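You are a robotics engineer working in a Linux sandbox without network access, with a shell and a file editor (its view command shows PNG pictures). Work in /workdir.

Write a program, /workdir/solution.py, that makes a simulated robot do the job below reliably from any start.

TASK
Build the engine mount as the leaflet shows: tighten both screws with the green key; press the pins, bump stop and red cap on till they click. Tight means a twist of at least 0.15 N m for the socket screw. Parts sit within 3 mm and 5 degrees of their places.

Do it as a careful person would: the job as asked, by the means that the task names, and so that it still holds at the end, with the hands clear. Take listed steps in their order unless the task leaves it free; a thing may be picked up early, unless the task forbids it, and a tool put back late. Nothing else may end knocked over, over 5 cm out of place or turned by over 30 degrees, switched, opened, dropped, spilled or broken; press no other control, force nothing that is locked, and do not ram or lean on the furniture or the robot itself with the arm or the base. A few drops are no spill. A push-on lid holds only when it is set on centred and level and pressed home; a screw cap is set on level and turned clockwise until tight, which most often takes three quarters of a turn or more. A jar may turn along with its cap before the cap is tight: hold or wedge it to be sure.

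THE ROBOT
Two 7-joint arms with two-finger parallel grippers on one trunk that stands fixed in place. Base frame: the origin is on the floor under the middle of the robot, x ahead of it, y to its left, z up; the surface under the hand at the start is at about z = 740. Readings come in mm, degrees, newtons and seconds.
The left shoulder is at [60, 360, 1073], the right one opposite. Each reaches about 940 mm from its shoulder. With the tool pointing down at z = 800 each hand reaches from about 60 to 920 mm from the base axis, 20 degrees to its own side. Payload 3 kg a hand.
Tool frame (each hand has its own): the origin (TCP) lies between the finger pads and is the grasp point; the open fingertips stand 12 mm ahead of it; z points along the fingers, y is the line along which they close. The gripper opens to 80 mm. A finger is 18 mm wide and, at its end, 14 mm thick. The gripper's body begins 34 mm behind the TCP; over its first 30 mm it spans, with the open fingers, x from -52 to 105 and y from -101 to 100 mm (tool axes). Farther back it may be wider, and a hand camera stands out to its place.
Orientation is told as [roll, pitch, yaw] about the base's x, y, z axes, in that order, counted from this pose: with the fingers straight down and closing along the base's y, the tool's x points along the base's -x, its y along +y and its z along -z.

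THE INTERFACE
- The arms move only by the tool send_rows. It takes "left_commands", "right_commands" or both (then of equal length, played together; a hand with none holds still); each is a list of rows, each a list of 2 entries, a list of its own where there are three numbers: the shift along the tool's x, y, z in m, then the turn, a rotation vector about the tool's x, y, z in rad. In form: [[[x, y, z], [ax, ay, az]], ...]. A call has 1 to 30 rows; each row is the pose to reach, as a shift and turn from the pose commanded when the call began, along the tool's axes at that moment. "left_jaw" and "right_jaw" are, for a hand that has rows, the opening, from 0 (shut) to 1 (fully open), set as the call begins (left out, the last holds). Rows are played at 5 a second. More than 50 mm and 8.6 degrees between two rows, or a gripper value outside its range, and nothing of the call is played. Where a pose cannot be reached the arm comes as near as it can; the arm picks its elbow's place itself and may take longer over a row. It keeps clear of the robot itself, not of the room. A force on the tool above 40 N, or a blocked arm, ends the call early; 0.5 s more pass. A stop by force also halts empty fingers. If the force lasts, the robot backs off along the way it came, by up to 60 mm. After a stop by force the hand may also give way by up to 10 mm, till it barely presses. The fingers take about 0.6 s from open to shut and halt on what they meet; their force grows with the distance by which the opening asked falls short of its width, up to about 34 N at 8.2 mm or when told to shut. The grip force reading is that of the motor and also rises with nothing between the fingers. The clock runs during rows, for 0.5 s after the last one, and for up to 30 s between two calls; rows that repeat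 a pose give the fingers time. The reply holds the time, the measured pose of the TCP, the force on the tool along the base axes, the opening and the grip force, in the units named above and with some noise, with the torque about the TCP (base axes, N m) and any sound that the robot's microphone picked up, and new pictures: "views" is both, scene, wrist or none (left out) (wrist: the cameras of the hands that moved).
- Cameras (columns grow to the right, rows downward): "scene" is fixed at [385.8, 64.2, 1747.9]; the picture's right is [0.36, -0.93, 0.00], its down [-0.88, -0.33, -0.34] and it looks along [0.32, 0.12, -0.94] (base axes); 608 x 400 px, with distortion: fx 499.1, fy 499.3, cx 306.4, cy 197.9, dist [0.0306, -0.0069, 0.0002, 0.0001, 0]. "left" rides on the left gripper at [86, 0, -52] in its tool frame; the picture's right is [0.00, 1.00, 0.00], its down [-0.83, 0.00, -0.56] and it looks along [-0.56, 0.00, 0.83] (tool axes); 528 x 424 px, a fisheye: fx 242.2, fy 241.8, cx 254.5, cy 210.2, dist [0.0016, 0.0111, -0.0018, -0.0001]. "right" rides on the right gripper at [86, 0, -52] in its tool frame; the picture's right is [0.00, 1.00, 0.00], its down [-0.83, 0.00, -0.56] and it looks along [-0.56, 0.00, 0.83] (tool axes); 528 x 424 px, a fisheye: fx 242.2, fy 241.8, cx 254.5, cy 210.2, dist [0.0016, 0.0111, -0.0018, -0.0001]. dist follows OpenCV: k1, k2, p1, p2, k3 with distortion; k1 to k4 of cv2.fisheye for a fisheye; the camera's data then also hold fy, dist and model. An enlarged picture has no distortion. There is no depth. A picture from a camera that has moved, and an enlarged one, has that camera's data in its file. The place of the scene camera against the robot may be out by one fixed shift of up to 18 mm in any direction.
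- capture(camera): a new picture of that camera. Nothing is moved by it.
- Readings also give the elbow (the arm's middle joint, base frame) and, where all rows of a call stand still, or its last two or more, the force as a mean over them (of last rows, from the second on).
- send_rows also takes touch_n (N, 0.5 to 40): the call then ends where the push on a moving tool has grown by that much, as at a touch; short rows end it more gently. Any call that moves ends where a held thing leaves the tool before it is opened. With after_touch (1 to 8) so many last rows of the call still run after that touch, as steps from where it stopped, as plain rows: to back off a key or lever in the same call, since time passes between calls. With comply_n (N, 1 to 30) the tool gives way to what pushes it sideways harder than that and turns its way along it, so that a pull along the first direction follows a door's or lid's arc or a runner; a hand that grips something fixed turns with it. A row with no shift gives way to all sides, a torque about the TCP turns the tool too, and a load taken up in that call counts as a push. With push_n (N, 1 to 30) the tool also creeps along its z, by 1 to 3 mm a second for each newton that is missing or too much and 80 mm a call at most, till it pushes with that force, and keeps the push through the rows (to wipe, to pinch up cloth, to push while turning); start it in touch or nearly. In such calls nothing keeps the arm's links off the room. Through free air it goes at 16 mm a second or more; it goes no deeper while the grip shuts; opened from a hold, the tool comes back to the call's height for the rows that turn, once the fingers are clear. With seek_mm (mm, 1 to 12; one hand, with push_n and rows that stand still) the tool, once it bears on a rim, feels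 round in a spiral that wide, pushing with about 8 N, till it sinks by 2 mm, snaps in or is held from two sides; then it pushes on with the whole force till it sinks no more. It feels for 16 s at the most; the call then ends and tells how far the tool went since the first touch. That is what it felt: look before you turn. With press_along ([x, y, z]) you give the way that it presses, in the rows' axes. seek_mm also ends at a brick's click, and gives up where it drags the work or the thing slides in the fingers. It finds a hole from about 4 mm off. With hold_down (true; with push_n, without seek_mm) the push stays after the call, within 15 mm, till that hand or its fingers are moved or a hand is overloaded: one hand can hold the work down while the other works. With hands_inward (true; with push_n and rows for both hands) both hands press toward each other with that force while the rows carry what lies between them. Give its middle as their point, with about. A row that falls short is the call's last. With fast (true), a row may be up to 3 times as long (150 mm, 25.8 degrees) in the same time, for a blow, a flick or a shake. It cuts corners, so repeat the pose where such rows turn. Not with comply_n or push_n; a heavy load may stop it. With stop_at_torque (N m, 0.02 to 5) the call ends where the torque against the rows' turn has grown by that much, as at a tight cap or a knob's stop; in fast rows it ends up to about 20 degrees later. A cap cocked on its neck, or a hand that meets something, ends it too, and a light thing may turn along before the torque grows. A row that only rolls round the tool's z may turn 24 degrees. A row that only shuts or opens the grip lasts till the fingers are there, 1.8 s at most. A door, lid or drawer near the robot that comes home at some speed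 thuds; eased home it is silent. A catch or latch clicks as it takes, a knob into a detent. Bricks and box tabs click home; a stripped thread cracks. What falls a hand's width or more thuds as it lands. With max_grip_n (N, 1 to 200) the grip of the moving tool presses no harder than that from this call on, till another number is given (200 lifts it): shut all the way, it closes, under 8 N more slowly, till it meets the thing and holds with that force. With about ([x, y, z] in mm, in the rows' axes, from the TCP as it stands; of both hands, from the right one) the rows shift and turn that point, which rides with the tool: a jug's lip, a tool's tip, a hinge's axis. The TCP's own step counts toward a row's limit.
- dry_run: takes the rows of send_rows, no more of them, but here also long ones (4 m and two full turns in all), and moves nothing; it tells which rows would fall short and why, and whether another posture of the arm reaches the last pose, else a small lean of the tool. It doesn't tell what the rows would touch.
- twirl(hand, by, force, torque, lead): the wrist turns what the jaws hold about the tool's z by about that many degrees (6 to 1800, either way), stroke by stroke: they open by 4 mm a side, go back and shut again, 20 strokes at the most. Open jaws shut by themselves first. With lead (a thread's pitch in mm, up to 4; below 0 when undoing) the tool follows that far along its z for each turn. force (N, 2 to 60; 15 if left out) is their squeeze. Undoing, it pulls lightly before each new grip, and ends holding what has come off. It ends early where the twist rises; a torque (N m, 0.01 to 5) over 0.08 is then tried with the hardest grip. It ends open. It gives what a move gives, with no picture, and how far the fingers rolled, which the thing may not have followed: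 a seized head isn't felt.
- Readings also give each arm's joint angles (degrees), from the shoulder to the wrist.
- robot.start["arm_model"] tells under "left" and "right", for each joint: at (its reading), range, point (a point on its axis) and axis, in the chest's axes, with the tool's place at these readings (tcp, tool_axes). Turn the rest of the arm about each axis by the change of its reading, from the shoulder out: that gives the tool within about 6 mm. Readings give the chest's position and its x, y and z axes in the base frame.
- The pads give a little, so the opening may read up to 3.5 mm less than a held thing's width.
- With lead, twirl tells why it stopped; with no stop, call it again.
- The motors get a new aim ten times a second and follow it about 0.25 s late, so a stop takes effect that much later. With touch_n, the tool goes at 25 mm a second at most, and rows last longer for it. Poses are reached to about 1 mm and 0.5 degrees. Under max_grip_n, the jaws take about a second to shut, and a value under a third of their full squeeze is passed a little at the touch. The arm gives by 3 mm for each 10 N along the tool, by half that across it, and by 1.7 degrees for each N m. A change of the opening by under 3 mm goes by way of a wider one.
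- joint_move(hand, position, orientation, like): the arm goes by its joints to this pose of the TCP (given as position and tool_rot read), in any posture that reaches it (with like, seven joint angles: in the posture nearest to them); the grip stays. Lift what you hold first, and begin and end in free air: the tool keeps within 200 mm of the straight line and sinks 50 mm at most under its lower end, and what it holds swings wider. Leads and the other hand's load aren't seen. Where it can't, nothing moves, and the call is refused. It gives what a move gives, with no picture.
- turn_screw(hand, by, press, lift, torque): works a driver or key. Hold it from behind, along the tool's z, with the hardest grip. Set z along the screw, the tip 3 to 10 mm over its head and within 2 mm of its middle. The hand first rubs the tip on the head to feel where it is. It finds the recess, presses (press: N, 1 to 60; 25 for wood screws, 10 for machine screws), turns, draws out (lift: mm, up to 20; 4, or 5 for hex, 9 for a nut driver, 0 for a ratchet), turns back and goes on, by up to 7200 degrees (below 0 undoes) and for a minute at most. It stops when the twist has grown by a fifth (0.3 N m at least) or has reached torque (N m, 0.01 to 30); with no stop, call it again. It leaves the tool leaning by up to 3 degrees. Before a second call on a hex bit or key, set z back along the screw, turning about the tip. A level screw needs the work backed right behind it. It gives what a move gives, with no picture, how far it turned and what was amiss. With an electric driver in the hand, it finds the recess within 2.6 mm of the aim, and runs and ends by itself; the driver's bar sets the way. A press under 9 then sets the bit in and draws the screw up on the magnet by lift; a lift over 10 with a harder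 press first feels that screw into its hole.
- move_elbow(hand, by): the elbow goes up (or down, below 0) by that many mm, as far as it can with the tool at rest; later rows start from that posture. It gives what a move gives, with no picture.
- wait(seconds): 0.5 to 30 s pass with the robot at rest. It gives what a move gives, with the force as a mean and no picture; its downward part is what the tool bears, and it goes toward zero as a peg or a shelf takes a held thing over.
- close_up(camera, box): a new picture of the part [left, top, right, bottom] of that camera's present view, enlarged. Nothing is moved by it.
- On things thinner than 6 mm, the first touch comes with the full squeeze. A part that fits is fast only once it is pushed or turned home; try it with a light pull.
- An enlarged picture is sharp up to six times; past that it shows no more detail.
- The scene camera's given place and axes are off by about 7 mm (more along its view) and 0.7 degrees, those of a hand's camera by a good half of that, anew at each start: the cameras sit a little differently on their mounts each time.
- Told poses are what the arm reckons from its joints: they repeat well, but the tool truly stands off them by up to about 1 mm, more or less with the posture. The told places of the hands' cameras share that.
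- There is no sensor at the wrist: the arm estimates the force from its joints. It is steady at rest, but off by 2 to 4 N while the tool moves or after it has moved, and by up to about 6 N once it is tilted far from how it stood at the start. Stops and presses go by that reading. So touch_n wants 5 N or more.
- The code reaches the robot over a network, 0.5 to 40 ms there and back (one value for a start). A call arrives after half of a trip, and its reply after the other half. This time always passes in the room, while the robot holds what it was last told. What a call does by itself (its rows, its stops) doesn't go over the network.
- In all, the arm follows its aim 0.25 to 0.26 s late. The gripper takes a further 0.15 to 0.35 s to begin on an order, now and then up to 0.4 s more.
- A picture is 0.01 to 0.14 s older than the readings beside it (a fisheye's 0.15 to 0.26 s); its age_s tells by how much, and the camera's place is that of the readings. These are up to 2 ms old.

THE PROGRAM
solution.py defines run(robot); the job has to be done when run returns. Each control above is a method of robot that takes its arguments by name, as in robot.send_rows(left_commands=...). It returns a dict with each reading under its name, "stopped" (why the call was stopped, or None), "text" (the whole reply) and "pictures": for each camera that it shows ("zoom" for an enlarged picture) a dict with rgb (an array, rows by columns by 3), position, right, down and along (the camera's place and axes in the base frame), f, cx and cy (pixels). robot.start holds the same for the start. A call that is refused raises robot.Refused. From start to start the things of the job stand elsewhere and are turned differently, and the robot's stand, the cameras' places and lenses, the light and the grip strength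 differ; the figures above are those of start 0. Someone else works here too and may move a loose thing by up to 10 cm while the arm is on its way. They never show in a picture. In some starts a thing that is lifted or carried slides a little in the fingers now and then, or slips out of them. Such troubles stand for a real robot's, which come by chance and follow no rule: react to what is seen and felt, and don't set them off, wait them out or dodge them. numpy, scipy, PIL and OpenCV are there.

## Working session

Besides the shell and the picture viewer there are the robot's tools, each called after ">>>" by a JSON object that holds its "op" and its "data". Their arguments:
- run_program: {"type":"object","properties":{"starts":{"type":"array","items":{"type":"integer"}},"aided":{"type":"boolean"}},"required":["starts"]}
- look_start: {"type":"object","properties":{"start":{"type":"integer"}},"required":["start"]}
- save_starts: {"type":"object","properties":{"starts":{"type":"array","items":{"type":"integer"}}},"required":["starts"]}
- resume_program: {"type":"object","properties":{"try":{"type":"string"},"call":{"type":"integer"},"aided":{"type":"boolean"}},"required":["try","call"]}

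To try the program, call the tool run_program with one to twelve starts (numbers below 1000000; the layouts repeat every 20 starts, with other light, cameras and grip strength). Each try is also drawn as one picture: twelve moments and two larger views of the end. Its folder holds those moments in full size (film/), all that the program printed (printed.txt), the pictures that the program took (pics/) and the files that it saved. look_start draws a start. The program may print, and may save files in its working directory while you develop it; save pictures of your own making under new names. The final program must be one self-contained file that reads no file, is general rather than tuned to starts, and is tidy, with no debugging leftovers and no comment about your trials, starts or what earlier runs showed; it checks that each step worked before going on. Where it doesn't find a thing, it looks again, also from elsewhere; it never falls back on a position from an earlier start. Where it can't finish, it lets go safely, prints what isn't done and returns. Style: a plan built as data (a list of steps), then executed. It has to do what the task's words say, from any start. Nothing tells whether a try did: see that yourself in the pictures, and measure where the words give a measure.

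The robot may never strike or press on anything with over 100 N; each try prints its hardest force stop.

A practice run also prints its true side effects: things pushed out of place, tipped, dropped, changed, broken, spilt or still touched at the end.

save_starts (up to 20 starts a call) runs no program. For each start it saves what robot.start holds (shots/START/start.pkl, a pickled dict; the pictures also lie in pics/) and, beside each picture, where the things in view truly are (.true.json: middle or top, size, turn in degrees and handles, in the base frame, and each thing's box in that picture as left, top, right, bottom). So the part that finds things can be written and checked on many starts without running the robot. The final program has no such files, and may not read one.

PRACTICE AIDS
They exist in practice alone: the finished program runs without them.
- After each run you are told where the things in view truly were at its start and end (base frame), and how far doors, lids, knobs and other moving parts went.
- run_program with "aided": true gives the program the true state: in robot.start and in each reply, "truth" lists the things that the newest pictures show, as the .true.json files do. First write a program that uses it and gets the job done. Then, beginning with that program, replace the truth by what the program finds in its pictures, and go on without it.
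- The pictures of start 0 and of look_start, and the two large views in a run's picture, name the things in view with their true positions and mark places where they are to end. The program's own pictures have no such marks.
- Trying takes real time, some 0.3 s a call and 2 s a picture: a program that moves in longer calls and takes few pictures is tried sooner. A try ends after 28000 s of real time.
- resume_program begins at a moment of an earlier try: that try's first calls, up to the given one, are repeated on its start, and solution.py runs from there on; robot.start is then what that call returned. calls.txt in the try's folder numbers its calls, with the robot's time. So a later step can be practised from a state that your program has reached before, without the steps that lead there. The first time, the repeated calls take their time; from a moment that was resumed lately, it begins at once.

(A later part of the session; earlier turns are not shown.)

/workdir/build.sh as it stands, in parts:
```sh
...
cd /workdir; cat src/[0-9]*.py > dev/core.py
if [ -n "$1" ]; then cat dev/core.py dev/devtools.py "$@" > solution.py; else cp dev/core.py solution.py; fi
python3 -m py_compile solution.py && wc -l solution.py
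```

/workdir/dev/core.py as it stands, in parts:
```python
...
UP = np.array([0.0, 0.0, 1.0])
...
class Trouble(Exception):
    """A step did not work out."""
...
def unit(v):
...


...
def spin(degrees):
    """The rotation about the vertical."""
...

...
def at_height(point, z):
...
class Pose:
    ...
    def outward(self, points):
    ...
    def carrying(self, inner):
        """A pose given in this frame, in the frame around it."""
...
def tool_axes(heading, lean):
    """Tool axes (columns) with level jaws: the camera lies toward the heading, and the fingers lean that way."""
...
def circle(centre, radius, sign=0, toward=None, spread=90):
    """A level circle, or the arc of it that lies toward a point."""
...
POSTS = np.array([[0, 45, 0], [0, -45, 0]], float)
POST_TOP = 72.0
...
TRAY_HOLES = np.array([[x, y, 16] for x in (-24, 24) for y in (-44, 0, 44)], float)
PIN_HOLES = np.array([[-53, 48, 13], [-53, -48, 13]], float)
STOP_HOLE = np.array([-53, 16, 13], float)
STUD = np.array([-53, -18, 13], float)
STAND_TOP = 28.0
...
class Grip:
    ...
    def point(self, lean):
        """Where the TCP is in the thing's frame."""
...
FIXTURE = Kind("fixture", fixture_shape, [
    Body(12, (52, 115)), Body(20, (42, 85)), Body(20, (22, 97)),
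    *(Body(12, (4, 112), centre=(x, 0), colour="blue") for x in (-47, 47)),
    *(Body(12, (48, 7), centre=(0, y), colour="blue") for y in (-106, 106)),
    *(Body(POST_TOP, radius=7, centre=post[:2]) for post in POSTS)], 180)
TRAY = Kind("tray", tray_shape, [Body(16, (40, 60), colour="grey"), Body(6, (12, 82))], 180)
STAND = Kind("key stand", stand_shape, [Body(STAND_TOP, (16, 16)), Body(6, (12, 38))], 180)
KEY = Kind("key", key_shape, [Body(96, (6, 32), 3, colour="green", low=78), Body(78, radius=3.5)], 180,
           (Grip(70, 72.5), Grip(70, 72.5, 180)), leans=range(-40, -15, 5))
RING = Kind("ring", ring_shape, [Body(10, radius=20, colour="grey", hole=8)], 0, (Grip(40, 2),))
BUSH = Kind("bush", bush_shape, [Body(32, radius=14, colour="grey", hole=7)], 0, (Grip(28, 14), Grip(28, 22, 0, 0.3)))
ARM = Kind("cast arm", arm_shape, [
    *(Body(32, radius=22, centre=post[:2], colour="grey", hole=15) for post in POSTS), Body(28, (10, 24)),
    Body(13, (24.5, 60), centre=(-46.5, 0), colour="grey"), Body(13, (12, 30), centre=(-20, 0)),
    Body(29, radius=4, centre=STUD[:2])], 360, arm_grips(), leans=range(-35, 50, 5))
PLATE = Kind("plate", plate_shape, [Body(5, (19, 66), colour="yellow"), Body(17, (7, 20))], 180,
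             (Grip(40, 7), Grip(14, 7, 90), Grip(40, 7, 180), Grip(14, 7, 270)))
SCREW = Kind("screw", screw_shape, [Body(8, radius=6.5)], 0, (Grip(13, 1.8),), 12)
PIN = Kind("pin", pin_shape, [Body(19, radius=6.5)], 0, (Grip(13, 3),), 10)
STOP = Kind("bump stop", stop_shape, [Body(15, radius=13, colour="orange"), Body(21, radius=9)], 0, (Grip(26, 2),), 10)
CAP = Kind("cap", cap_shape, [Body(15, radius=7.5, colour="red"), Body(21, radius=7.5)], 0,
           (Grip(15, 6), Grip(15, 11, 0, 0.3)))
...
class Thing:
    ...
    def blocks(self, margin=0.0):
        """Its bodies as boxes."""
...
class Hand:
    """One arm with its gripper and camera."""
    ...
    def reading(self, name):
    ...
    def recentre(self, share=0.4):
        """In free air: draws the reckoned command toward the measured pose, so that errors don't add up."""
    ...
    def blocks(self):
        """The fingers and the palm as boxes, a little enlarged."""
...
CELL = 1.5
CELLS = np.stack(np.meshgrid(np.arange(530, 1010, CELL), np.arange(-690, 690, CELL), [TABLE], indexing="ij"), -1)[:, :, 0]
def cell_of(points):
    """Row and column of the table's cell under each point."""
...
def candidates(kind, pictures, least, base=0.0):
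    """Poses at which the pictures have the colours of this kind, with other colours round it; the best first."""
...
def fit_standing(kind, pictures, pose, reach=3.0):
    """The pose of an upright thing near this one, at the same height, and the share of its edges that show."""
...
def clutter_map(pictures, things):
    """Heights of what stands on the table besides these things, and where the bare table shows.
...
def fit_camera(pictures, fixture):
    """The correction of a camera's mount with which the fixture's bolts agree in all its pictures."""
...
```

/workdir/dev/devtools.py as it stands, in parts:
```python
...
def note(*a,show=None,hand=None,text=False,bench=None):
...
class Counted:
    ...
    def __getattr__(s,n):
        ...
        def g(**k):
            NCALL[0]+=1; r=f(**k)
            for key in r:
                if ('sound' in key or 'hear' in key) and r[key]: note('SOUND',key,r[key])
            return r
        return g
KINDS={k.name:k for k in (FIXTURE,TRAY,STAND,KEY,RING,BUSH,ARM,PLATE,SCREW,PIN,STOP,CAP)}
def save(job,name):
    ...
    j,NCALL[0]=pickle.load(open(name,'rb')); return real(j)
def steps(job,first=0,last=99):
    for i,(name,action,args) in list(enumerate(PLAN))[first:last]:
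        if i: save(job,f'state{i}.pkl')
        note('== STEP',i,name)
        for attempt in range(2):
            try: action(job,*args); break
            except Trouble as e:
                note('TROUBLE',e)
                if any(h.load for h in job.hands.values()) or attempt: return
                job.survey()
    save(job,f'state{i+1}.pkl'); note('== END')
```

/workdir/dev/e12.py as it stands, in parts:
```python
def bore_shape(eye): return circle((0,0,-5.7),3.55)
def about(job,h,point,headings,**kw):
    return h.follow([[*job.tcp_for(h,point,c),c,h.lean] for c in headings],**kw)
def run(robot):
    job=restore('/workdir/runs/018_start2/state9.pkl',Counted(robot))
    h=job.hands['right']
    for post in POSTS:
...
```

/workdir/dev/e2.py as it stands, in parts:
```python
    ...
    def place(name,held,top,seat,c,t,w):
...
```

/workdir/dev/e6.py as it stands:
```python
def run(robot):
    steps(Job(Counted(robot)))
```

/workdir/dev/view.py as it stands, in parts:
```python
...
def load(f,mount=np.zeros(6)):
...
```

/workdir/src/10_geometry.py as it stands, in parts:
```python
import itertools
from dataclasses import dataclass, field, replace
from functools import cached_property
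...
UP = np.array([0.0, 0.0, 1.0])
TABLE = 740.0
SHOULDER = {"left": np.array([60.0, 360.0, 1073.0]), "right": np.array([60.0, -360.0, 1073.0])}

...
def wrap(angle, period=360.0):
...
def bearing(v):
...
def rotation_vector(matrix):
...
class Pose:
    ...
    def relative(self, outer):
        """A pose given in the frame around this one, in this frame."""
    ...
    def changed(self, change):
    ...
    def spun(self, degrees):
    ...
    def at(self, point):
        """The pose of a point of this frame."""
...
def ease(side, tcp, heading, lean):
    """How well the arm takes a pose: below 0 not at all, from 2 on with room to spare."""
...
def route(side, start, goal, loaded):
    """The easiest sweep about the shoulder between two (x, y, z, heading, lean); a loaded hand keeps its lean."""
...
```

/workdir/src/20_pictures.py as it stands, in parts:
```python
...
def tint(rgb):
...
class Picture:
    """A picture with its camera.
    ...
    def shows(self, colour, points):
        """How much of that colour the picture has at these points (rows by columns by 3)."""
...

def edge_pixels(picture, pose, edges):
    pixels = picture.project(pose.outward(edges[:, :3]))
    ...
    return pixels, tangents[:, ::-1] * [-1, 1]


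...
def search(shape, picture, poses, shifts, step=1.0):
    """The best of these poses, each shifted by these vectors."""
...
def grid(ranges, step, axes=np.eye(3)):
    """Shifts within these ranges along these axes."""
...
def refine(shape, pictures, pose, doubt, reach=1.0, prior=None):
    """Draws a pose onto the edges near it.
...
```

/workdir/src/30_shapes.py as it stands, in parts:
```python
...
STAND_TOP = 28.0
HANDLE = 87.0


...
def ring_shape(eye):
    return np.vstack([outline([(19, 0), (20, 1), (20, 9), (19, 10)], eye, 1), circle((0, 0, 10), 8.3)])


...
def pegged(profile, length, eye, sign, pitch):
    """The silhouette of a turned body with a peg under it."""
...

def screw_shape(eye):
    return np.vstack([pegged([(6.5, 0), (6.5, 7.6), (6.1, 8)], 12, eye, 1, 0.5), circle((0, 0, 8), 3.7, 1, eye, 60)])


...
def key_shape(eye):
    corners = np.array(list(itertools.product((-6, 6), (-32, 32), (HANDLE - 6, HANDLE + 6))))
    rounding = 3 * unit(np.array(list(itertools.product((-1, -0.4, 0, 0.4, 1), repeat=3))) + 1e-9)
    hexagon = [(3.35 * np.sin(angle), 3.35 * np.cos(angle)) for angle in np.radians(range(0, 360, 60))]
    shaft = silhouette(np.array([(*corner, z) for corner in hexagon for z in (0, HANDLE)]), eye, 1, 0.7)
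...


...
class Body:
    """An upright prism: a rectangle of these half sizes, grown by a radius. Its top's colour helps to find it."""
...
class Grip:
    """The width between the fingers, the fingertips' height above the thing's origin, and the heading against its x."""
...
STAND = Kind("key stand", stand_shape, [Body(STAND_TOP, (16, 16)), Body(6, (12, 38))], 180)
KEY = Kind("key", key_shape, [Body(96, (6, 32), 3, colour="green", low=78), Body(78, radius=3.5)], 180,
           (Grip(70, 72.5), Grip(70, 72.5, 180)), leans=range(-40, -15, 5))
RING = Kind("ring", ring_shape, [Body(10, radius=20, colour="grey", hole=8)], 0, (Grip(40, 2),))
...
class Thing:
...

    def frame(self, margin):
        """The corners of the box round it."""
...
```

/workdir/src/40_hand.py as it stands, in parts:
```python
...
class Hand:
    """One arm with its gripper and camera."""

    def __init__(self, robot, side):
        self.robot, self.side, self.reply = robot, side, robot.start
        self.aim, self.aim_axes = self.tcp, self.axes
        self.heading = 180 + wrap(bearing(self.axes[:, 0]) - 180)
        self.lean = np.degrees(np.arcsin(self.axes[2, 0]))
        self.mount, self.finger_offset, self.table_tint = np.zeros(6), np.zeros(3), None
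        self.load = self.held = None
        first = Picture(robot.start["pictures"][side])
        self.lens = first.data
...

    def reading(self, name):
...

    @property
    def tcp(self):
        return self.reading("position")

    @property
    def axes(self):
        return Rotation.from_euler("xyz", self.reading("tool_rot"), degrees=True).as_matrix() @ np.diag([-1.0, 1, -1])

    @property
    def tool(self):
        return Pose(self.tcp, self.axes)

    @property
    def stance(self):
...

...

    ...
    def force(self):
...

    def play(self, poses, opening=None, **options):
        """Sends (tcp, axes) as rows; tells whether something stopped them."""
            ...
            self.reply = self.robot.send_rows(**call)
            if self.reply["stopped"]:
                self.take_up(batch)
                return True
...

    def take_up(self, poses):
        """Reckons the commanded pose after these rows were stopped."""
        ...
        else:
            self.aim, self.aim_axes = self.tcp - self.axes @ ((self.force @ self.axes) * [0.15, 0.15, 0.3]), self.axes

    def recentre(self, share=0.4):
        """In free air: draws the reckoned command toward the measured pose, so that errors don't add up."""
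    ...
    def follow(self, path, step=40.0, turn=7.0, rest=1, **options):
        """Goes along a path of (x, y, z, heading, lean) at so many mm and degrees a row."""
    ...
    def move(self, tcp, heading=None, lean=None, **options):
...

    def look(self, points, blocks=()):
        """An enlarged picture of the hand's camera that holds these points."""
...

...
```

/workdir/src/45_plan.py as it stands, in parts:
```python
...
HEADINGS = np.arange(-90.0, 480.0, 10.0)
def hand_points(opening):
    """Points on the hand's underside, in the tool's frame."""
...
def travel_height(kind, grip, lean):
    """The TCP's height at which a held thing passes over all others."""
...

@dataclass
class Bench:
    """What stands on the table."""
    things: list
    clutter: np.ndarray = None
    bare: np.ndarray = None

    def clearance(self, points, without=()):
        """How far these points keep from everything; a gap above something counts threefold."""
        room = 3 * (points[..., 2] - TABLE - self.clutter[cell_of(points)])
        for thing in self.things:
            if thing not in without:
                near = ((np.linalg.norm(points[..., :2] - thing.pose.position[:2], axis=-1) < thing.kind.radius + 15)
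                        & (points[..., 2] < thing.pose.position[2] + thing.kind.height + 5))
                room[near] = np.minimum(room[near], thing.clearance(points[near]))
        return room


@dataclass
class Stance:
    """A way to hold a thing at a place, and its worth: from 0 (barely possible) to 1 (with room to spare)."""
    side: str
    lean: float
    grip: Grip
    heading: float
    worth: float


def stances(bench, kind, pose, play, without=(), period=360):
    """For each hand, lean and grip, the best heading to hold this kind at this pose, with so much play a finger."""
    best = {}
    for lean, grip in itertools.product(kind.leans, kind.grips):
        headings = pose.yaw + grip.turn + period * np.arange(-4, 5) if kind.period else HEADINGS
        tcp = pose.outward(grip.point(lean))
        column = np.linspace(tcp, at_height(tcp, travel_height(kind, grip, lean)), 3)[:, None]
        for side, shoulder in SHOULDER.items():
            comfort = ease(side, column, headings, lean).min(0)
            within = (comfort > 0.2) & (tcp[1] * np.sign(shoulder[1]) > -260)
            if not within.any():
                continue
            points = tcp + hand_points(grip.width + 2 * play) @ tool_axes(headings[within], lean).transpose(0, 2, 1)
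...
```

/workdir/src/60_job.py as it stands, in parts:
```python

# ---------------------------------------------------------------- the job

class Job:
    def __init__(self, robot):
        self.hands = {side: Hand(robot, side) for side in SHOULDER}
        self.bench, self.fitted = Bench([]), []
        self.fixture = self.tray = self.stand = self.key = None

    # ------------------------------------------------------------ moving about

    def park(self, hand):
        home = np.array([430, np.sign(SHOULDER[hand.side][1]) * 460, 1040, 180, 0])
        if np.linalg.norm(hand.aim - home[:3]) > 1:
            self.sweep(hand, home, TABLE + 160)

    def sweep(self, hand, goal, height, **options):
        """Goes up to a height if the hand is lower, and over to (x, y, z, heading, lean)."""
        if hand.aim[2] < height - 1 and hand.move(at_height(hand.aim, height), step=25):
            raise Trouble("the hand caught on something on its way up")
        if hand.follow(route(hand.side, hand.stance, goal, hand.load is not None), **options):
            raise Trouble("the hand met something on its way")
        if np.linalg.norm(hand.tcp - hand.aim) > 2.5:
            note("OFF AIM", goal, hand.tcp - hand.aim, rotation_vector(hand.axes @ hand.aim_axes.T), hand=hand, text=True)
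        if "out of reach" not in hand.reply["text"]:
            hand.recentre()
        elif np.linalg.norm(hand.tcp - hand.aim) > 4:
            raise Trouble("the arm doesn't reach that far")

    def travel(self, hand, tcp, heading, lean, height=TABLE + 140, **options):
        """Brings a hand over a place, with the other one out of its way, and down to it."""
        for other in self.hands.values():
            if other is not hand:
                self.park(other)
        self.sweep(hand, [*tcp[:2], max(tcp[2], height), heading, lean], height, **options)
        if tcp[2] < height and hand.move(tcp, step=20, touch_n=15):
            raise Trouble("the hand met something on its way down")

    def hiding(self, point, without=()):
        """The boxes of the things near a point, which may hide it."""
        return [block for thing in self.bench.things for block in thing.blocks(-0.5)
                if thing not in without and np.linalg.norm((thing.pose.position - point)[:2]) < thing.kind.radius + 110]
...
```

```bash
cd /workdir && ls runs/023_start2 | head -30; tail -16 runs/023_start2/log.txt | cut -c1-220; grep -h "felt" -A1 runs/018_start2/log.txt | cut -c1-700 | head -8; mkdir -p bak && cp -r src bak/src_a
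```

```text
calls.txt
film
film.png
key.pkl
log.txt
pics
printed.txt
solution.py
v001_pic.png
v002_pic.png
v003_pic.png
v004_pic.png
[430] wait 174.10 174.00 | p=[ 819.6 -205.6  908.6] F=[ 0.3 -0.9 -1.8] M=[ 0.24 -0.11  0.11] w=69.8 q=[ 25  44 -16  84   8  36  15] 
[430] wait 174.10 174.00 | p=[ 819.7 -205.6  908.6] F=[ 0.3 -1.1 -1.7] M=[ 0.24 -0.1   0.11] w=69.8 q=[ 25  44 -16  84   8  36  15] 
[431] more 172.00 172.30 | p=[ 819.6 -205.   908.5] F=[-0.8 -1.7  2.2] M=[-0.03  0.1   0.29] w=69.8 q=[ 26  44 -17  84   7  37  18] 
[432] pic #1
[433] more 170.00 170.70 | p=[ 819.5 -205.   908.6] F=[-4.3 -0.4  3.9] M=[-0.14 -0.05  0.45] w=69.8 q=[ 26  45 -17  84   7  37  20] 
[435] more 168.00 168.70 | p=[ 819.2 -204.8  908.5] F=[-2.8 -2.7  3.6] M=[-0.01 -0.16  0.47] w=69.8 q=[ 27  45 -18  84   7  37  22] 
[437] more 166.00 166.90 | p=[ 819.2 -204.9  908.5] F=[-4.  -1.6  4.6] M=[0.03 0.06 0.38] w=69.8 q=[ 28  45 -19  84   7  37  24] 
[438] pic #2
[439] more 164.00 164.90 | p=[ 819.6 -204.9  908.6] F=[-2.9 -1.2 -0.1] M=[-0.03 -0.13  0.46] w=69.8 q=[ 28  45 -20  83   7  38  26] 
[441] more 162.00 162.70 | p=[ 819.2 -204.8  908.5] F=[-2.8 -1.9  2.4] M=[-0.17 -0.1   0.48] w=69.8 q=[ 29  46 -20  83   7  39  28] 
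[443] more 160.00 161.20 | p=[ 819.3 -204.9  908.5] F=[-5.  -3.   2.4] M=[0.22 0.14 0.52] w=69.8 q=[ 29  46 -21  82   7  39  30] 
[444] pic #3
[445] more 158.00 158.90 | p=[ 819.1 -205.   908.5] F=[-4.  -2.7  2.9] M=[-0.16 -0.04  0.6 ] w=69.8 q=[ 30  46 -22  82   7  40  33] 
[447] more 156.00 156.80 | p=[ 819.  -205.   908.5] F=[-2.4 -2.5  2.5] M=[0.2  0.21 0.59] w=69.8 q=[ 30  46 -22  82   7  40  35] 
[449] more 154.00 155.00 | p=[ 819.4 -205.   908.5] F=[-4.2 -1.4  1.7] M=[0.09 0.09 0.54] w=69.8 q=[ 31  47 -23  81   7  41  37] 
[450] pic #4
[171] felt | p=[ 818.2 -204.4  797.7] F=[-0.1  0.9  2.6] M=[-0.05  0.01  0.13] w=28.1 q=[ 19  63   2  66 -61  60 -62] the right tool went since the : [-0.9, 1.1, -43.2] stopped in row 3 (right hand): it sank and bears again, or is held from two sides; the commanded pose is now the measured one
[172] lowered [-0.73  1.79 -1.41] | p=[ 818.1 -204.1  798.4] F=[0.7 1.5 1.4] M=[0.   0.04 0.1 ] w=28.1 q=[ 20  63   1  67 -62  60 -62] 
--
[223] felt | p=[ 818.8 -115.3  818. ] F=[-1.   0.3  1.1] M=[0.15 0.03 0.05] w=38.9 q=[ 10  62  17  64 -42  52 -97] the right tool went since the : [-0.1, -1.3, -8.6] stopped in row 3 (right hand): it sank and bears again, or is held from two sides; the commanded pose is now the measured one
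[224] lowered [ 0.5  -1.18 -0.55] | p=[ 818.9 -115.2  818.1] F=[0.  0.1 3.4] M=[0.16 0.04 0.01] w=38.9 q=[ 10  62  17  63 -42  52 -97] 
```

```bash
cd /workdir && python3 - <<'EOF'
import re
p='src/30_shapes.py'; s=open(p).read()
s=s.replace("HANDLE = 87.0\n","HANDLE = 86.0\nSOCKET_DEPTH = 5.7\nTHREAD_PITCH = 1.25\n")
s=s.replace("""    corners = np.array(list(itertools.product((-6, 6), (-32, 32), (HANDLE - 6, HANDLE + 6))))
    rounding = 3 * unit(np.array(list(itertools.product((-1, -0.4, 0, 0.4, 1), repeat=3))) + 1e-9)
""","""    corners = np.array(list(itertools.product((-3.6, 3.6), (-29.6, 29.6), (HANDLE - 4.6, HANDLE + 4.6))))
    rounding = 5.4 * unit(np.array(list(itertools.product((-1, 0, 1), repeat=3))) + 1e-9)
""")
s=s.replace("""Body(96, (6, 32), 3, colour="green", low=78), Body(78, radius=3.5)], 180,
           (Grip(70, 72.5), Grip(70, 72.5, 180)), leans=range(-40, -15, 5))""","""Body(96, (6, 32), 3, colour="green", low=76), Body(76, radius=3.5)], 180,
           (Grip(70, 71.7), Grip(70, 71.7, 180)), leans=range(-40, -15, 5))""")
s=s.replace("[(19, 0), (20, 1), (20, 9), (19, 10)]","[(18.9, 0), (19.85, 1), (19.85, 9), (18.9, 10)]")
s=s.replace("pegged([(6.5, 0), (6.5, 7.6), (6.1, 8)], 12, eye, 1, 0.5)","pegged([(6.4, 0), (6.4, 7.6), (6.0, 8)], 12, eye, 1, 0.5)")
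s=s.replace('''def screw_shape(eye):''','''def bore_shape(eye):
    """A post's bore, as it shows through the plate's hole."""
    return circle((0, 0, -5.7), 3.55)


def screw_shape(eye):''')
s=s.replace('''    def frame(self, margin):''','''    def rim(self):
        """Points round the tops of its bodies."""
        ways = np.array([spin(angle)[:2, 0] for angle in range(5, 360, 15)])
        return self.pose.outward([[*(body.centre + np.sign(way) * body.half + body.radius * way), body.top]
                                  for body in self.kind.bodies for way in ways])

    def frame(self, margin):''')
open(p,'w').write(s)

p='src/40_hand.py'; s=open(p).read()
s=s.replace("        self.load = self.held = None\n","        self.load = self.hold = self.held = None\n        self.sounds = []\n")
s=s.replace('''    """One arm with its gripper and camera."""''','''    """One arm with its gripper and camera.

    aim is the commanded TCP; load is the thing in the fingers, hold the grip on it and held its pose in the tool's frame.
    """''')
s=s.replace('''    def play(self, poses''','''    @property
    def load_pose(self):
        return self.tool.carrying(self.held)

    def holds(self):
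        return self.load is not None and abs(self.width - self.hold.width + 1) < 4

    def tcp_for(self, position, heading=None, lean=None):
        """The TCP at which the held thing is at this place."""
        axes = self.axes if heading is None else tool_axes(heading, self.lean if lean is None else lean)
        return position - axes @ self.held.position

    def play(self, poses''')
s=s.replace('''            if self.reply["stopped"]:
                self.take_up(batch)''','''            self.sounds.append(self.reply.get("heard") or "")
            if self.reply["stopped"]:
                self.take_up(batch)''')
s=s.replace('''        else:
            self.aim, self.aim_axes = self.tcp - self.axes @ ((self.force @ self.axes) * [0.15, 0.15, 0.3]), self.axes
''','''        else:
            self.aim, self.aim_axes = self.tcp, self.axes
''')
s=s.replace('''    def look(self, points''','''    def turn_load(self, position, headings, **options):
        """Turns the held thing about the vertical through this place."""
        return self.follow([[*self.tcp_for(position, heading), heading, self.lean] for heading in headings], **options)

    def lower(self, position, force, straight=False, step=2.5):
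        """Lowers the held thing to a place, or straight down to its height, till it meets this force."""
        tcp = self.tcp_for(position)
        touched = self.move(at_height(self.tcp, tcp[2]) if straight else tcp, step=step, touch_n=force)
        note("lowered", touched, self.load_pose.position - position, hand=self)
        if not self.holds():
            raise Trouble(f"the {self.load.kind.name} slipped out of the fingers")
        return touched

    def feel_in(self, force):
        """Presses down, and feels round for the way in."""
        self.play([(self.aim, self.aim_axes)] * 3, push_n=force, seek_mm=3, press_along=(-UP @ self.aim_axes).tolist())
        self.aim, self.aim_axes = self.tcp, self.axes
        note("felt", hand=self, text=True)

    def look(self, points''')
open(p,'w').write(s)
EOF
grep -h -o "stopped in row.*" runs/0[12]*/log.txt runs/0*/printed.txt | sed 's/row [0-9]*//; s/left/right/' | sort | uniq -c | sort -rn | cut -c1-330 | head -12
```

```text
     14 stopped in  (right hand): the force on the tool changed by as much
      4 stopped in  (right hand): it sank and bears again, or is held from two sides; the commanded pose is now the measured one
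      2 stopped in  (right hand): the force on the tool changed by as much as was asked; the commanded pose now lies on the row's line, as far along as the tool got", 'stopped in row 5 (right hand)': "the force on the tool changed by as much as was asked; the commanded pose now lies on the row's line, as far along as the tool go
      1 stopped in  (right hand): the torque grew by the amount asked; the commanded pose is now the measured one
      1 stopped in  (right hand): the force on the tool changed by as much as was asked; the commanded pose now lies on the row's line, as far along as the tool got", 'stopped in row 16 (right hand)': "the force on the tool changed by as much as was asked; the commanded pose now lies on the row's line, as far along as the tool g
      1 stopped in  (right hand): the force on the tool changed by as much as was asked; the commanded pose now lies on the row's line, as far along as the tool got", 'stopped in row 12 (right hand)': "the force on the tool changed by as much as was asked; the commanded pose now lies on the row's line, as far along as the tool g
```

```bash
cd /workdir && python3 - <<'EOF'
p='src/45_plan.py'; s=open(p).read()
head=s[:s.index('@dataclass\nclass Bench')]
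open(p,'w').write(head+'''@dataclass
class Bench:
    """What stands on the table: known things, the heights of anything else, and where the bare table shows."""
    things: list
    clutter: np.ndarray = None
    bare: np.ndarray = None

    def clearance(self, points, without=()):
        """How far these points keep from everything; a gap above something counts threefold."""
        room = 3 * (points[..., 2] - TABLE - self.clutter[cell_of(points)])
        for thing in self.things:
            if thing not in without:
                near = ((np.linalg.norm(points[..., :2] - thing.pose.position[:2], axis=-1) < thing.kind.radius + 15)
                        & (points[..., 2] < thing.pose.position[2] + thing.kind.height + 5))
                room[near] = np.minimum(room[near], thing.clearance(points[near]))
        return room

    def hiding(self, point, without=()):
        """The boxes of the things near a point, which may hide it."""
        return [block for thing in self.things for block in thing.blocks(-0.5)
                if thing not in without and np.linalg.norm((thing.pose.position - point)[:2]) < thing.kind.radius + 110]

    def free_spots(self, thing, near):
        """Places on the bare table with room for a thing, well apart; those nearest to a point come first."""
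        room = CELL * ndimage.distance_transform_edt(self.bare)[::8, ::8]
        cells = CELLS[::8, ::8]
        for other in self.things:
            if other is not thing:
                room = np.minimum(room, other.clearance(cells) - 12)
        cells = cells[(room > thing.kind.radius + 15) & (cells[..., 0] > 590) & (cells[..., 0] < 860)]
        while len(cells):
            spot = cells[np.linalg.norm((cells - near)[:, :2], axis=1).argmin()]
            cells = cells[np.linalg.norm(cells - spot, axis=1) > 45]
            for turn in range(0, max(thing.kind.period, 1), 60):
                yield Pose(spot, spin(thing.pose.yaw + turn))


@dataclass
class Stance:
    """A way to hold a thing at a place, and its worth: from 0 (barely possible) to 1 (with room to spare)."""
    side: str
    lean: float
    grip: Grip
    heading: float
    worth: float


def rate(bench, side, thing, tcps, headings, lean, opening, without=(), sweep=0):
    """The worth of each heading for a hand that holds a thing from these TCPs and then turns clockwise by sweep."""
    tcps = np.broadcast_to(tcps, (len(headings), 3))
    rise = np.linspace(0, TABLE + 110 + thing.kind.peg - thing.pose.position[2], 3).clip(0)[:, None, None] * UP
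    turns = np.linspace(0, sweep, 1 + sweep // 20)
    comfort = np.min([ease(side, tcps + rise, headings - turn, lean) for turn in turns], axis=(0, 1))
    within = (comfort > 0.2) & (tcps[:, 1] * np.sign(SHOULDER[side][1]) > -260)
    room = np.zeros(len(headings))
    if within.any():
        points = np.concatenate([hand_points(opening) @ tool_axes(headings[within] - turn, lean).transpose(0, 2, 1)
                                 for turn in turns], axis=1) + tcps[within, None]
        room[within] = np.where(thing.clearance(points).min(1) > 1.5, bench.clearance(points, without).min(1), 0)
    merits = np.minimum([(comfort - 0.2) / 1.6, (room - 1.5) / 4.5], 1)
    worth = 0.65 * merits.min(0) + 0.26 * merits.mean(0) + 0.02 * comfort + 0.002 * np.minimum(room, 15)
    return np.where(merits.min(0) > 0, worth, 0)


def stances(bench, thing, play, without=(), period=360, sweep=0):
    """For each hand, lean and grip, the best heading to hold a thing where it is, with so much play a finger."""
    best = {}
    for side, lean, grip in itertools.product(SHOULDER, thing.kind.leans, thing.kind.grips):
        headings = thing.pose.yaw + grip.turn + period * np.arange(-4, 5) if thing.kind.period else HEADINGS
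        worths = rate(bench, side, thing, thing.pose.outward(grip.point(lean)), headings, lean, grip.width + 2 * play,
                      without, sweep)
        if worths.max() > 0:
            best[side, lean, grip] = Stance(side, lean, grip, headings[worths.argmax()], worths.max())
    return best


def ways_to_take(bench, thing, without=()):
    return stances(bench, thing, 4, [thing, *without])


@dataclass
class Transfer:
    """A thing's way to a goal, with one hand, lean and grip."""
    worth: float = -1
    thing: Thing = None
    goal: Pose = None
    pick: Stance = None
    place: Stance = None


def best_transfer(thing, goal, picks, places):
    pairs = [(picks[key], places[key]) for key in picks if key in places]
    transfers = [Transfer(min(pick.worth, place.worth) + 0.2 * (pick.worth + place.worth) - 0.006 * abs(pick.lean - 20)
                          - pick.grip.drawback, thing, goal, pick, place) for pick, place in pairs]
    return max(transfers, key=lambda transfer: transfer.worth, default=Transfer())


def best_stopover(bench, thing, picks, near, onward=None):
    """The best transfer of a thing to a free spot near a point; onward are the stances to which it has to go from there."""
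    best = Transfer()
    for spot in itertools.islice(bench.free_spots(thing, near), 30 if picks else 0):
        there = ways_to_take(bench, Thing(thing.kind, spot), [thing])
        transfer = best_transfer(thing, spot, picks, there)
        enough = min(0.8, max(pick.worth for pick in picks.values()) - 0.1)
        if onward is not None:
            transfer.worth = min(transfer.worth, best_transfer(thing, spot, there, onward).worth)
            enough = min(enough, max(place.worth for place in onward.values()) - 0.1)
        best = max(best, transfer, key=lambda transfer: transfer.worth)
        if best.worth > enough:
            break
    return best


def stroke_range(side, tcp, lean):
    """The headings between which a hand turns freely at this place, at most 135 degrees apart."""
    headings = np.arange(-90.0, 480.0, 3.0)
    comfort = np.minimum(ease(side, tcp, headings, lean), ease(side, tcp + 18 * UP, headings, lean))
    for count in range(46, 23, -1):
        least = np.lib.stride_tricks.sliding_window_view(comfort, count).min(1)
        if least.max() > 0.8:
            break
    return headings[least.argmax()], headings[least.argmax() + count - 1], least.max()
''')

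open('src/60_job.py','w').write('''

# ---------------------------------------------------------------- the job

@dataclass(eq=False)
class Seat:
    """Where a part goes, in the fixture's frame.

    marks show the way, as (shape, place from the seat). The part goes in by depth, finish brings it home, and the
    fingers let it go so far short of its seat.
    """
    name: str
    kind: Kind
    place: np.ndarray
    marks: list
    depth: float
    finish: object
    short: float = 0


class Job:
    def __init__(self, robot):
        self.hands = {side: Hand(robot, side) for side in SHOULDER}
        self.bench, self.fitted, self.sockets = Bench([]), {}, {}
        self.fixture = self.tray = self.stand = self.key = None

    def loose(self, *kinds):
        return [thing for thing in self.bench.things if thing.kind in kinds and thing not in self.fitted.values()]

    # ------------------------------------------------------------ moving about

    def park(self, hand):
        home = np.array([430, np.sign(SHOULDER[hand.side][1]) * 460, 1040, 180, 0])
        if np.linalg.norm(hand.aim - home[:3]) > 3:
            self.sweep(hand, home, TABLE + 160)

    def sweep(self, hand, goal, height, **options):
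        """Goes up to a height if the hand is lower, and over to (x, y, z, heading, lean)."""
        if hand.aim[2] < height - 1 and hand.move(at_height(hand.aim, height), step=25):
            raise Trouble("the hand was stopped on its way up")
        if hand.follow(route(hand.side, hand.stance, goal, hand.load is not None), **options):
            raise Trouble("the hand was stopped on its way")
        if np.linalg.norm(hand.tcp - hand.aim) > 2.5:
            note("OFF AIM", goal, hand.tcp - hand.aim, rotation_vector(hand.axes @ hand.aim_axes.T), hand=hand, text=True)
        if "out of reach" not in hand.reply["text"]:
            hand.recentre()
        elif np.linalg.norm(hand.tcp - hand.aim) > 4:
            raise Trouble("the arm doesn't reach that far")

    def travel(self, hand, tcp, heading, lean, height=TABLE + 140, **options):
        """Brings a hand over a place, with the other one out of its way, and down to it."""
        for other in self.hands.values():
            if other is not hand:
                self.park(other)
        self.sweep(hand, [*tcp[:2], max(tcp[2], height), heading, lean], height, **options)
        if tcp[2] < height and hand.move(tcp, step=20, touch_n=15):
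            raise Trouble("the hand was stopped on its way down")

    def look_down_on(self, hand, point, heading, lean, reach=12):
        """A picture of a point from as nearly overhead as the empty hand gets, turned little from this heading."""
        share, turn, tilt = np.array(list(itertools.product((1, 0.8, 0.6, 0.3, 0), range(-90, 91, 15), (0, 10, 20, 30)))).T
        aside = (tool_axes(heading + turn, tilt) @ hand.camera_place) * [1, 1, 0]
        tcps = at_height(point, max(TABLE + 140, point[2] + 45)) - share[:, None] * aside
        cost = (np.abs(turn) + np.abs(tilt - lean)) / 100 - 1.5 * share - 3 * np.minimum(ease(hand.side, tcps, heading + turn, tilt), 0.8)
        best = cost.argmin()
        self.travel(hand, tcps[best], heading + turn[best], tilt[best], opening=80)
        return hand.look(point + reach * CUBE)

    # ------------------------------------------------------------ looking round

    def overview(self):
        """Pictures of the whole table by each hand."""
        pictures = {}
        for side, hand in self.hands.items():
            pictures[side] = []
            for y in np.sign(SHOULDER[side][1]) * np.array([470, 280, 90]):
                self.travel(hand, np.array([700, y, 1010]), 180, 0, opening=80, rest=2)
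                pictures[side].append(hand.look([[x, y + dy, TABLE] for x in (560, 950) for dy in (-190, 190)]))
            if hand.table_tint is None:
                hand.table_tint = np.median([tint(picture.rgb) for picture in pictures[side]], axis=(0, 1, 2))
        return pictures

    def corrected(self, pictures):
        return [Picture(picture.data, self.hands[side].mount, picture.blocks, self.hands[side].table_tint)
                for side in pictures for picture in pictures[side]]

    def calibrate(self, hand, fixture):
        """Finds how the camera sits on the hand, and where the fingers truly meet."""
        offset = fixture.position - SHOULDER[hand.side]
        inward, way = bearing(offset) + 180, np.sign(SHOULDER[hand.side][1])
        pictures = []
        for turn, lean, back, aside in ((0, -15, 70, 0), (-70, 0, 90, 70), (0, 10, 150, 0), (0, 0, 70, -110),
                                        (80, 0, 70, -60), (150, 12, 70, 0)):
            reach = min(np.hypot(*offset[:2]) - back, 790 - back)
            tcp = at_height(SHOULDER[hand.side] + spin(inward + 180) @ [reach, way * aside, 0], 935)
            self.travel(hand, tcp, inward - way * turn, lean, rest=2)
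            pictures.append(hand.look(Thing(FIXTURE, fixture).frame(6)))
        hand.mount = fit_camera(pictures, fixture)
        hand.grip(0)
        picture = hand.look(hand.tool.outward(14 * CUBE))
        picture.blocks = []
        pose = search(finger_shape, picture, [hand.tool], grid([0, 4, 0], 0.2, hand.axes), 0.3)
        pose, share = refine(finger_shape, [picture], pose, [0, 2, 0, 0, 0, 0], 0.5)
        hand.finger_offset = hand.tool.inward(pose.position) * (share > 0.35)
        note("fingers", hand.finger_offset, share)
        hand.grip(80)

    def find(self, kind, pictures, count, base=0.0):
        """The likeliest things of a kind that stand free of the known ones."""
        rated = []
        for pose, likeness in candidates(kind, pictures, 0.5, base):
            if all(thing.clearance(pose.position[None])[0] > 0 for thing in self.bench.things):
                pose, share = fit_standing(kind, pictures, pose)
                rated.append((likeness * share, Thing(kind, pose)))
        rated.sort(key=lambda entry: -entry[0])
        note("found", kind.name, *(f"{rating:.2f}{thing.pose.position[:2]}" for rating, thing in rated[:count + 1]))
        things = [thing for rating, thing in rated[:count] if rating > 0.2]
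        self.bench.things += things
        return things

    def set_out(self):
        """Calibrates both hands on the fixture, and finds the workplace and all parts."""
        overview = self.overview()
        rough = candidates(FIXTURE, self.corrected(overview), 0.4)
        if not rough:
            raise Trouble("the fixture is not in sight")
        for hand in reversed(self.hands.values()):
            self.calibrate(hand, rough[0][0])
        pictures = self.corrected(overview)
        self.bench.things = []
        found = [self.find(kind, pictures, 1, base) for kind, base in ((FIXTURE, 0), (TRAY, 0), (KEY, 4))]
        if not all(found):
            raise Trouble("the fixture, the tray or the key is not in sight")
        self.fixture, self.tray, self.key = (things[0] for things in found)
        label = [sum(picture.shows("yellow", self.fixture.pose.outward([[[x, 0, 20]]])).sum() for picture in pictures)
                 for x in (-22, 22)]
        self.fixture.pose = self.fixture.pose.spun(180 * (label[1] > label[0]))
        self.stand = Thing(STAND, fit_standing(STAND, pictures, self.key.pose.at(-4 * UP))[0])
        self.survey(pictures)

    def wanted(self, kind):
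        """How many parts of a kind are still to be fitted."""
        return sum(seat.kind is kind and seat.name not in self.fitted for seat in SEATS)

    def survey(self, pictures=None):
        """Finds the parts that are not fitted yet, and what else is on the table."""
        pictures = pictures or self.corrected(self.overview())
        self.bench.things = [self.fixture, self.tray, self.stand, self.key, *self.fitted.values()]
        for kind in (ARM, PLATE, RING, BUSH, CAP):
            if self.wanted(kind):
                self.find(kind, pictures, self.wanted(kind))
        if self.wanted(STOP):
            self.survey_tray()
        self.bench.clutter, self.bench.bare = clutter_map(pictures, self.bench.things)
        note("clutter", bench=self.bench)

    def survey_tray(self):
        hand = self.hands["left" if self.tray.pose.position[1] > 0 else "right"]
        pictures = []
        for ahead in (75, 5):
            self.travel(hand, at_height(self.tray.pose.position + [ahead, 0, 0], 885), 180, 0, rest=2)
            pictures.append(hand.look(self.tray.frame(0)[:8], self.tray.blocks(-0.5)))
        holes = [self.tray.pose.at(hole) for hole in TRAY_HOLES]
        for kind in filter(self.wanted, (STOP, SCREW, PIN)):
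            fits = sorted(((*fit_standing(kind, pictures, hole), hole) for hole in holes), key=lambda entry: -entry[1])
            note("tray", kind.name, *(f"{share:.2f}{pose.position[:2]}" for pose, share, hole in fits[:3]))
            for pose, share, hole in fits[:self.wanted(kind)]:
                if share > 0.25:
                    self.bench.things.append(Thing(kind, pose))
                    holes = [other for other in holes if other is not hole]

    # ------------------------------------------------------------ taking things and setting them down

    def pick(self, thing, stance):
        """Looks at a thing from close by, grips it and draws it free."""
        hand, kind, grip = self.hands[stance.side], thing.kind, stance.grip

        def holding_point(pose, heading):
            return pose.outward(grip.point(stance.lean)) - tool_axes(heading, stance.lean) @ hand.finger_offset

        above = holding_point(thing.pose, stance.heading) + 40 * UP
        self.travel(hand, above, stance.heading, stance.lean, travel_height(kind, grip, stance.lean), opening=grip.width + 8)
        picture = hand.look(thing.frame(7), self.bench.hiding(thing.pose.position, [thing]))
        pose, share = fit_standing(kind, [picture], thing.pose, 5)
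        note("pick", kind.name, stance, pose.position, pose.position - thing.pose.position, share, show=(picture, kind.shape, pose))
        if share < 0.3:
            raise Trouble(f"the {kind.name} is no longer where it was")
        heading = stance.heading + wrap(pose.yaw - thing.pose.yaw)
        thing.pose = pose if kind.period else Pose(pose.position, spin(heading))
        tcp = holding_point(pose, heading)
        hand.move(at_height(tcp, above[2] - 10), heading)
        if hand.move(tcp, step=5, touch_n=10) and hand.tcp[2] > tcp[2] + 2.5:
            raise Trouble(f"the fingers met something beside the {kind.name}")
        hand.load, hand.hold, hand.held = thing, grip, hand.tool.relative(thing.pose)
        hand.grip(0, 5)
        note("gripped", hand=hand)
        if not hand.holds():
            hand.load = None
            hand.grip(grip.width + 8)
            raise Trouble(f"the fingers missed the {kind.name}")
        hand.held.position[1] += hand.finger_offset[1] - hand.held.outward(grip.point(stance.lean))[1]
        way_out = self.way_out(thing)
        if way_out.any() and hand.move(hand.aim + way_out, step=5):
            raise Trouble(f"the {kind.name} didn't come free")

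    def way_out(self, thing):
        """The shift that draws a thing out of its hole, or from under what overhangs it."""
        if thing.pose.position[2] > TABLE + 1:
            return (STAND_TOP if thing.kind is KEY else thing.kind.peg) * UP
        roofs, shifts = [self.key, *self.fitted.values()], grid([32, 32, 0], 4)
        shifts = shifts[np.linalg.norm(shifts, axis=1).argsort()]
        room = np.min([other.clearance(thing.rim() + shifts[:, None]) for other in roofs], axis=(0, 2))
        shift = shifts[(room > 2).argmax()]
        return shift + UP * shift.any()

    def check_load(self, hand):
        """Measures how the held thing lies in the fingers; tells whether it has slid."""
        kind = hand.load.kind
        if not hand.holds():
            raise Trouble(f"the {kind.name} slipped out of the fingers")
        picture = hand.look(Thing(kind, hand.load_pose).frame(9))
        pivot = Pose(hand.load_pose.outward([*hand.hold.place, (hand.hold.tip + kind.height) / 2]), spin(hand.heading))
        inner = pivot.relative(hand.load_pose)
        shape = placed(kind.shape, inner)
        swings = [pivot.changed(np.array([0, 0, 0, 0, angle, 0])) for angle in range(-32, 33, 4)]
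        pose = search(shape, picture, swings, grid([7, 0.8, 7], 0.8, pivot.axes), 1.0)
        pose, share = refine(shape, [picture], pose, [2, 1, 2, 0, 4, 0], 1.2)
        change = pivot.relative(pose)
        slid = np.linalg.norm(change.position) > 2.5 or change.tilt > 4
        note("in hand", "SLID" * int(slid), change.position, rotation_vector(change.axes), share, show=(picture, shape, pose))
        firm = search(shape, picture, [pivot], grid([2, 1.2, 0], 0.4, pivot.axes), 0.6)
        loosely = np.array([0.5, 3, 0.5]) * (kind.period > 0)
        firm, firm_share = refine(shape, [picture], firm, [2, 1, 0, *loosely], 0.8, pivot)
        note("   firm", pivot.relative(firm).position, rotation_vector(pivot.relative(firm).axes), firm_share)
        slid = slid and share > firm_share
        hand.held = hand.tool.relative((pose if slid else firm).carrying(inner))
        return slid

    def stance_for_load(self, hand, goal, heading, sweep=0):
        """The heading and lean with which the held thing is set upright at its goal, near this heading if it may."""
        kind, thing = hand.load.kind, Thing(hand.load.kind, goal)
        lean = np.degrees(np.arctan2(hand.held.axes[0, 2], -hand.held.axes[2, 2]))
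        headings = heading + np.arange(-360, 361, 10)
        if kind.period:
            turn = goal.yaw - bearing(tool_axes(heading, lean) @ hand.held.axes[:, 0])
            period = 360 if kind is KEY else kind.period
            headings = heading + wrap(turn, period) + period * np.arange(-2, 3)
        worths = rate(self.bench, hand.side, thing, hand.tcp_for(goal.position, headings, lean), headings, lean,
                      hand.hold.width + 3, [hand.load], sweep)
        if not worths.any():
            raise Trouble(f"the {kind.name} can't be set there as it lies in the fingers")
        return headings[np.where(worths > 0, worths - np.abs(headings - heading) / 60, -np.inf).argmax()], lean

    def bring(self, hand, goal, heading, above, sweep=0):
        """Carries the held thing to so far above its goal, upright and lined up."""
        height, lean = travel_height(hand.load.kind, hand.hold, hand.lean), hand.lean
        for _ in range(4):
            self.travel(hand, hand.tcp_for(goal.position + (above + 15) * UP, heading, lean), heading, lean, height)
            slid = self.check_load(hand)
            before = heading
            heading, lean = self.stance_for_load(hand, goal, heading, sweep)
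            if not slid and abs(heading - before) < 15:
                break
        if hand.move(hand.tcp_for(goal.position + above * UP, heading, lean), heading, lean, step=6, turn=3, touch_n=12):
            raise Trouble(f"the {hand.load.kind.name} was stopped on its way down")

    def let_go(self, hand):
        """Opens the fingers a little and draws them up."""
        hand.load.pose = Pose(hand.load_pose.position, spin(hand.load_pose.yaw))
        hand.grip(hand.hold.width + 5)
        hand.load = None
        if hand.move(hand.aim + 45 * UP, step=15):
            raise Trouble("the fingers caught on their way up")

    def set_down(self, hand, goal, heading):
        """Sets the held thing on the table, or into the hole that it stands in."""
        thing = hand.load
        self.bring(hand, goal, heading, (STAND_TOP - 4 if thing.kind is KEY else thing.kind.peg) + 3)
        self.slide_home(hand, goal)
        self.let_go(hand)
        thing.pose.position[2] = goal.position[2]

    def carry(self, transfer):
        note("carry", transfer.thing.kind.name, transfer.worth, transfer.goal.position, transfer.pick, transfer.place)
        self.pick(transfer.thing, transfer.pick)
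        self.set_down(self.hands[transfer.pick.side], transfer.goal, transfer.place.heading)

    def move_aside(self, thing):
        """Moves a part to a free spot in front of the fixture; tells whether there was a way."""
        near = (thing.pose.position + self.fixture.pose.position) / 2 - [120, 0, 0]
        transfer = best_stopover(self.bench, thing, ways_to_take(self.bench, thing), near)
        if transfer.thing:
            self.carry(transfer)
        return transfer.thing is not None

    def make_room(self):
        """Moves aside the parts that the finished mount would hem in."""
        mount = [Thing(seat.kind, self.fixture.pose.at(seat.place)) for seat in SEATS if seat.kind in (ARM, PIN, STOP)]
        for thing in self.loose(RING, PLATE, CAP):
            if mount[0].clearance(thing.rim()).min() < 110:
                later = replace(self.bench, things=self.bench.things + mount[:None if thing.kind is CAP else 1])
                worth = max((pick.worth for pick in ways_to_take(later, thing, self.loose(ARM)).values()), default=0)
                note("room", thing.kind.name, thing.pose.position, worth, mount[0].clearance(thing.rim()).min())
                if worth < 0.5 or mount[0].clearance(thing.rim()).min() < 3:
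                    self.move_aside(thing)

    # ------------------------------------------------------------ fitting parts

    def choose(self, kind, goal, places):
        """The transfer of a loose part to its seat, nearest part first; parts are moved first if there is no good one."""
        for _ in range(4):
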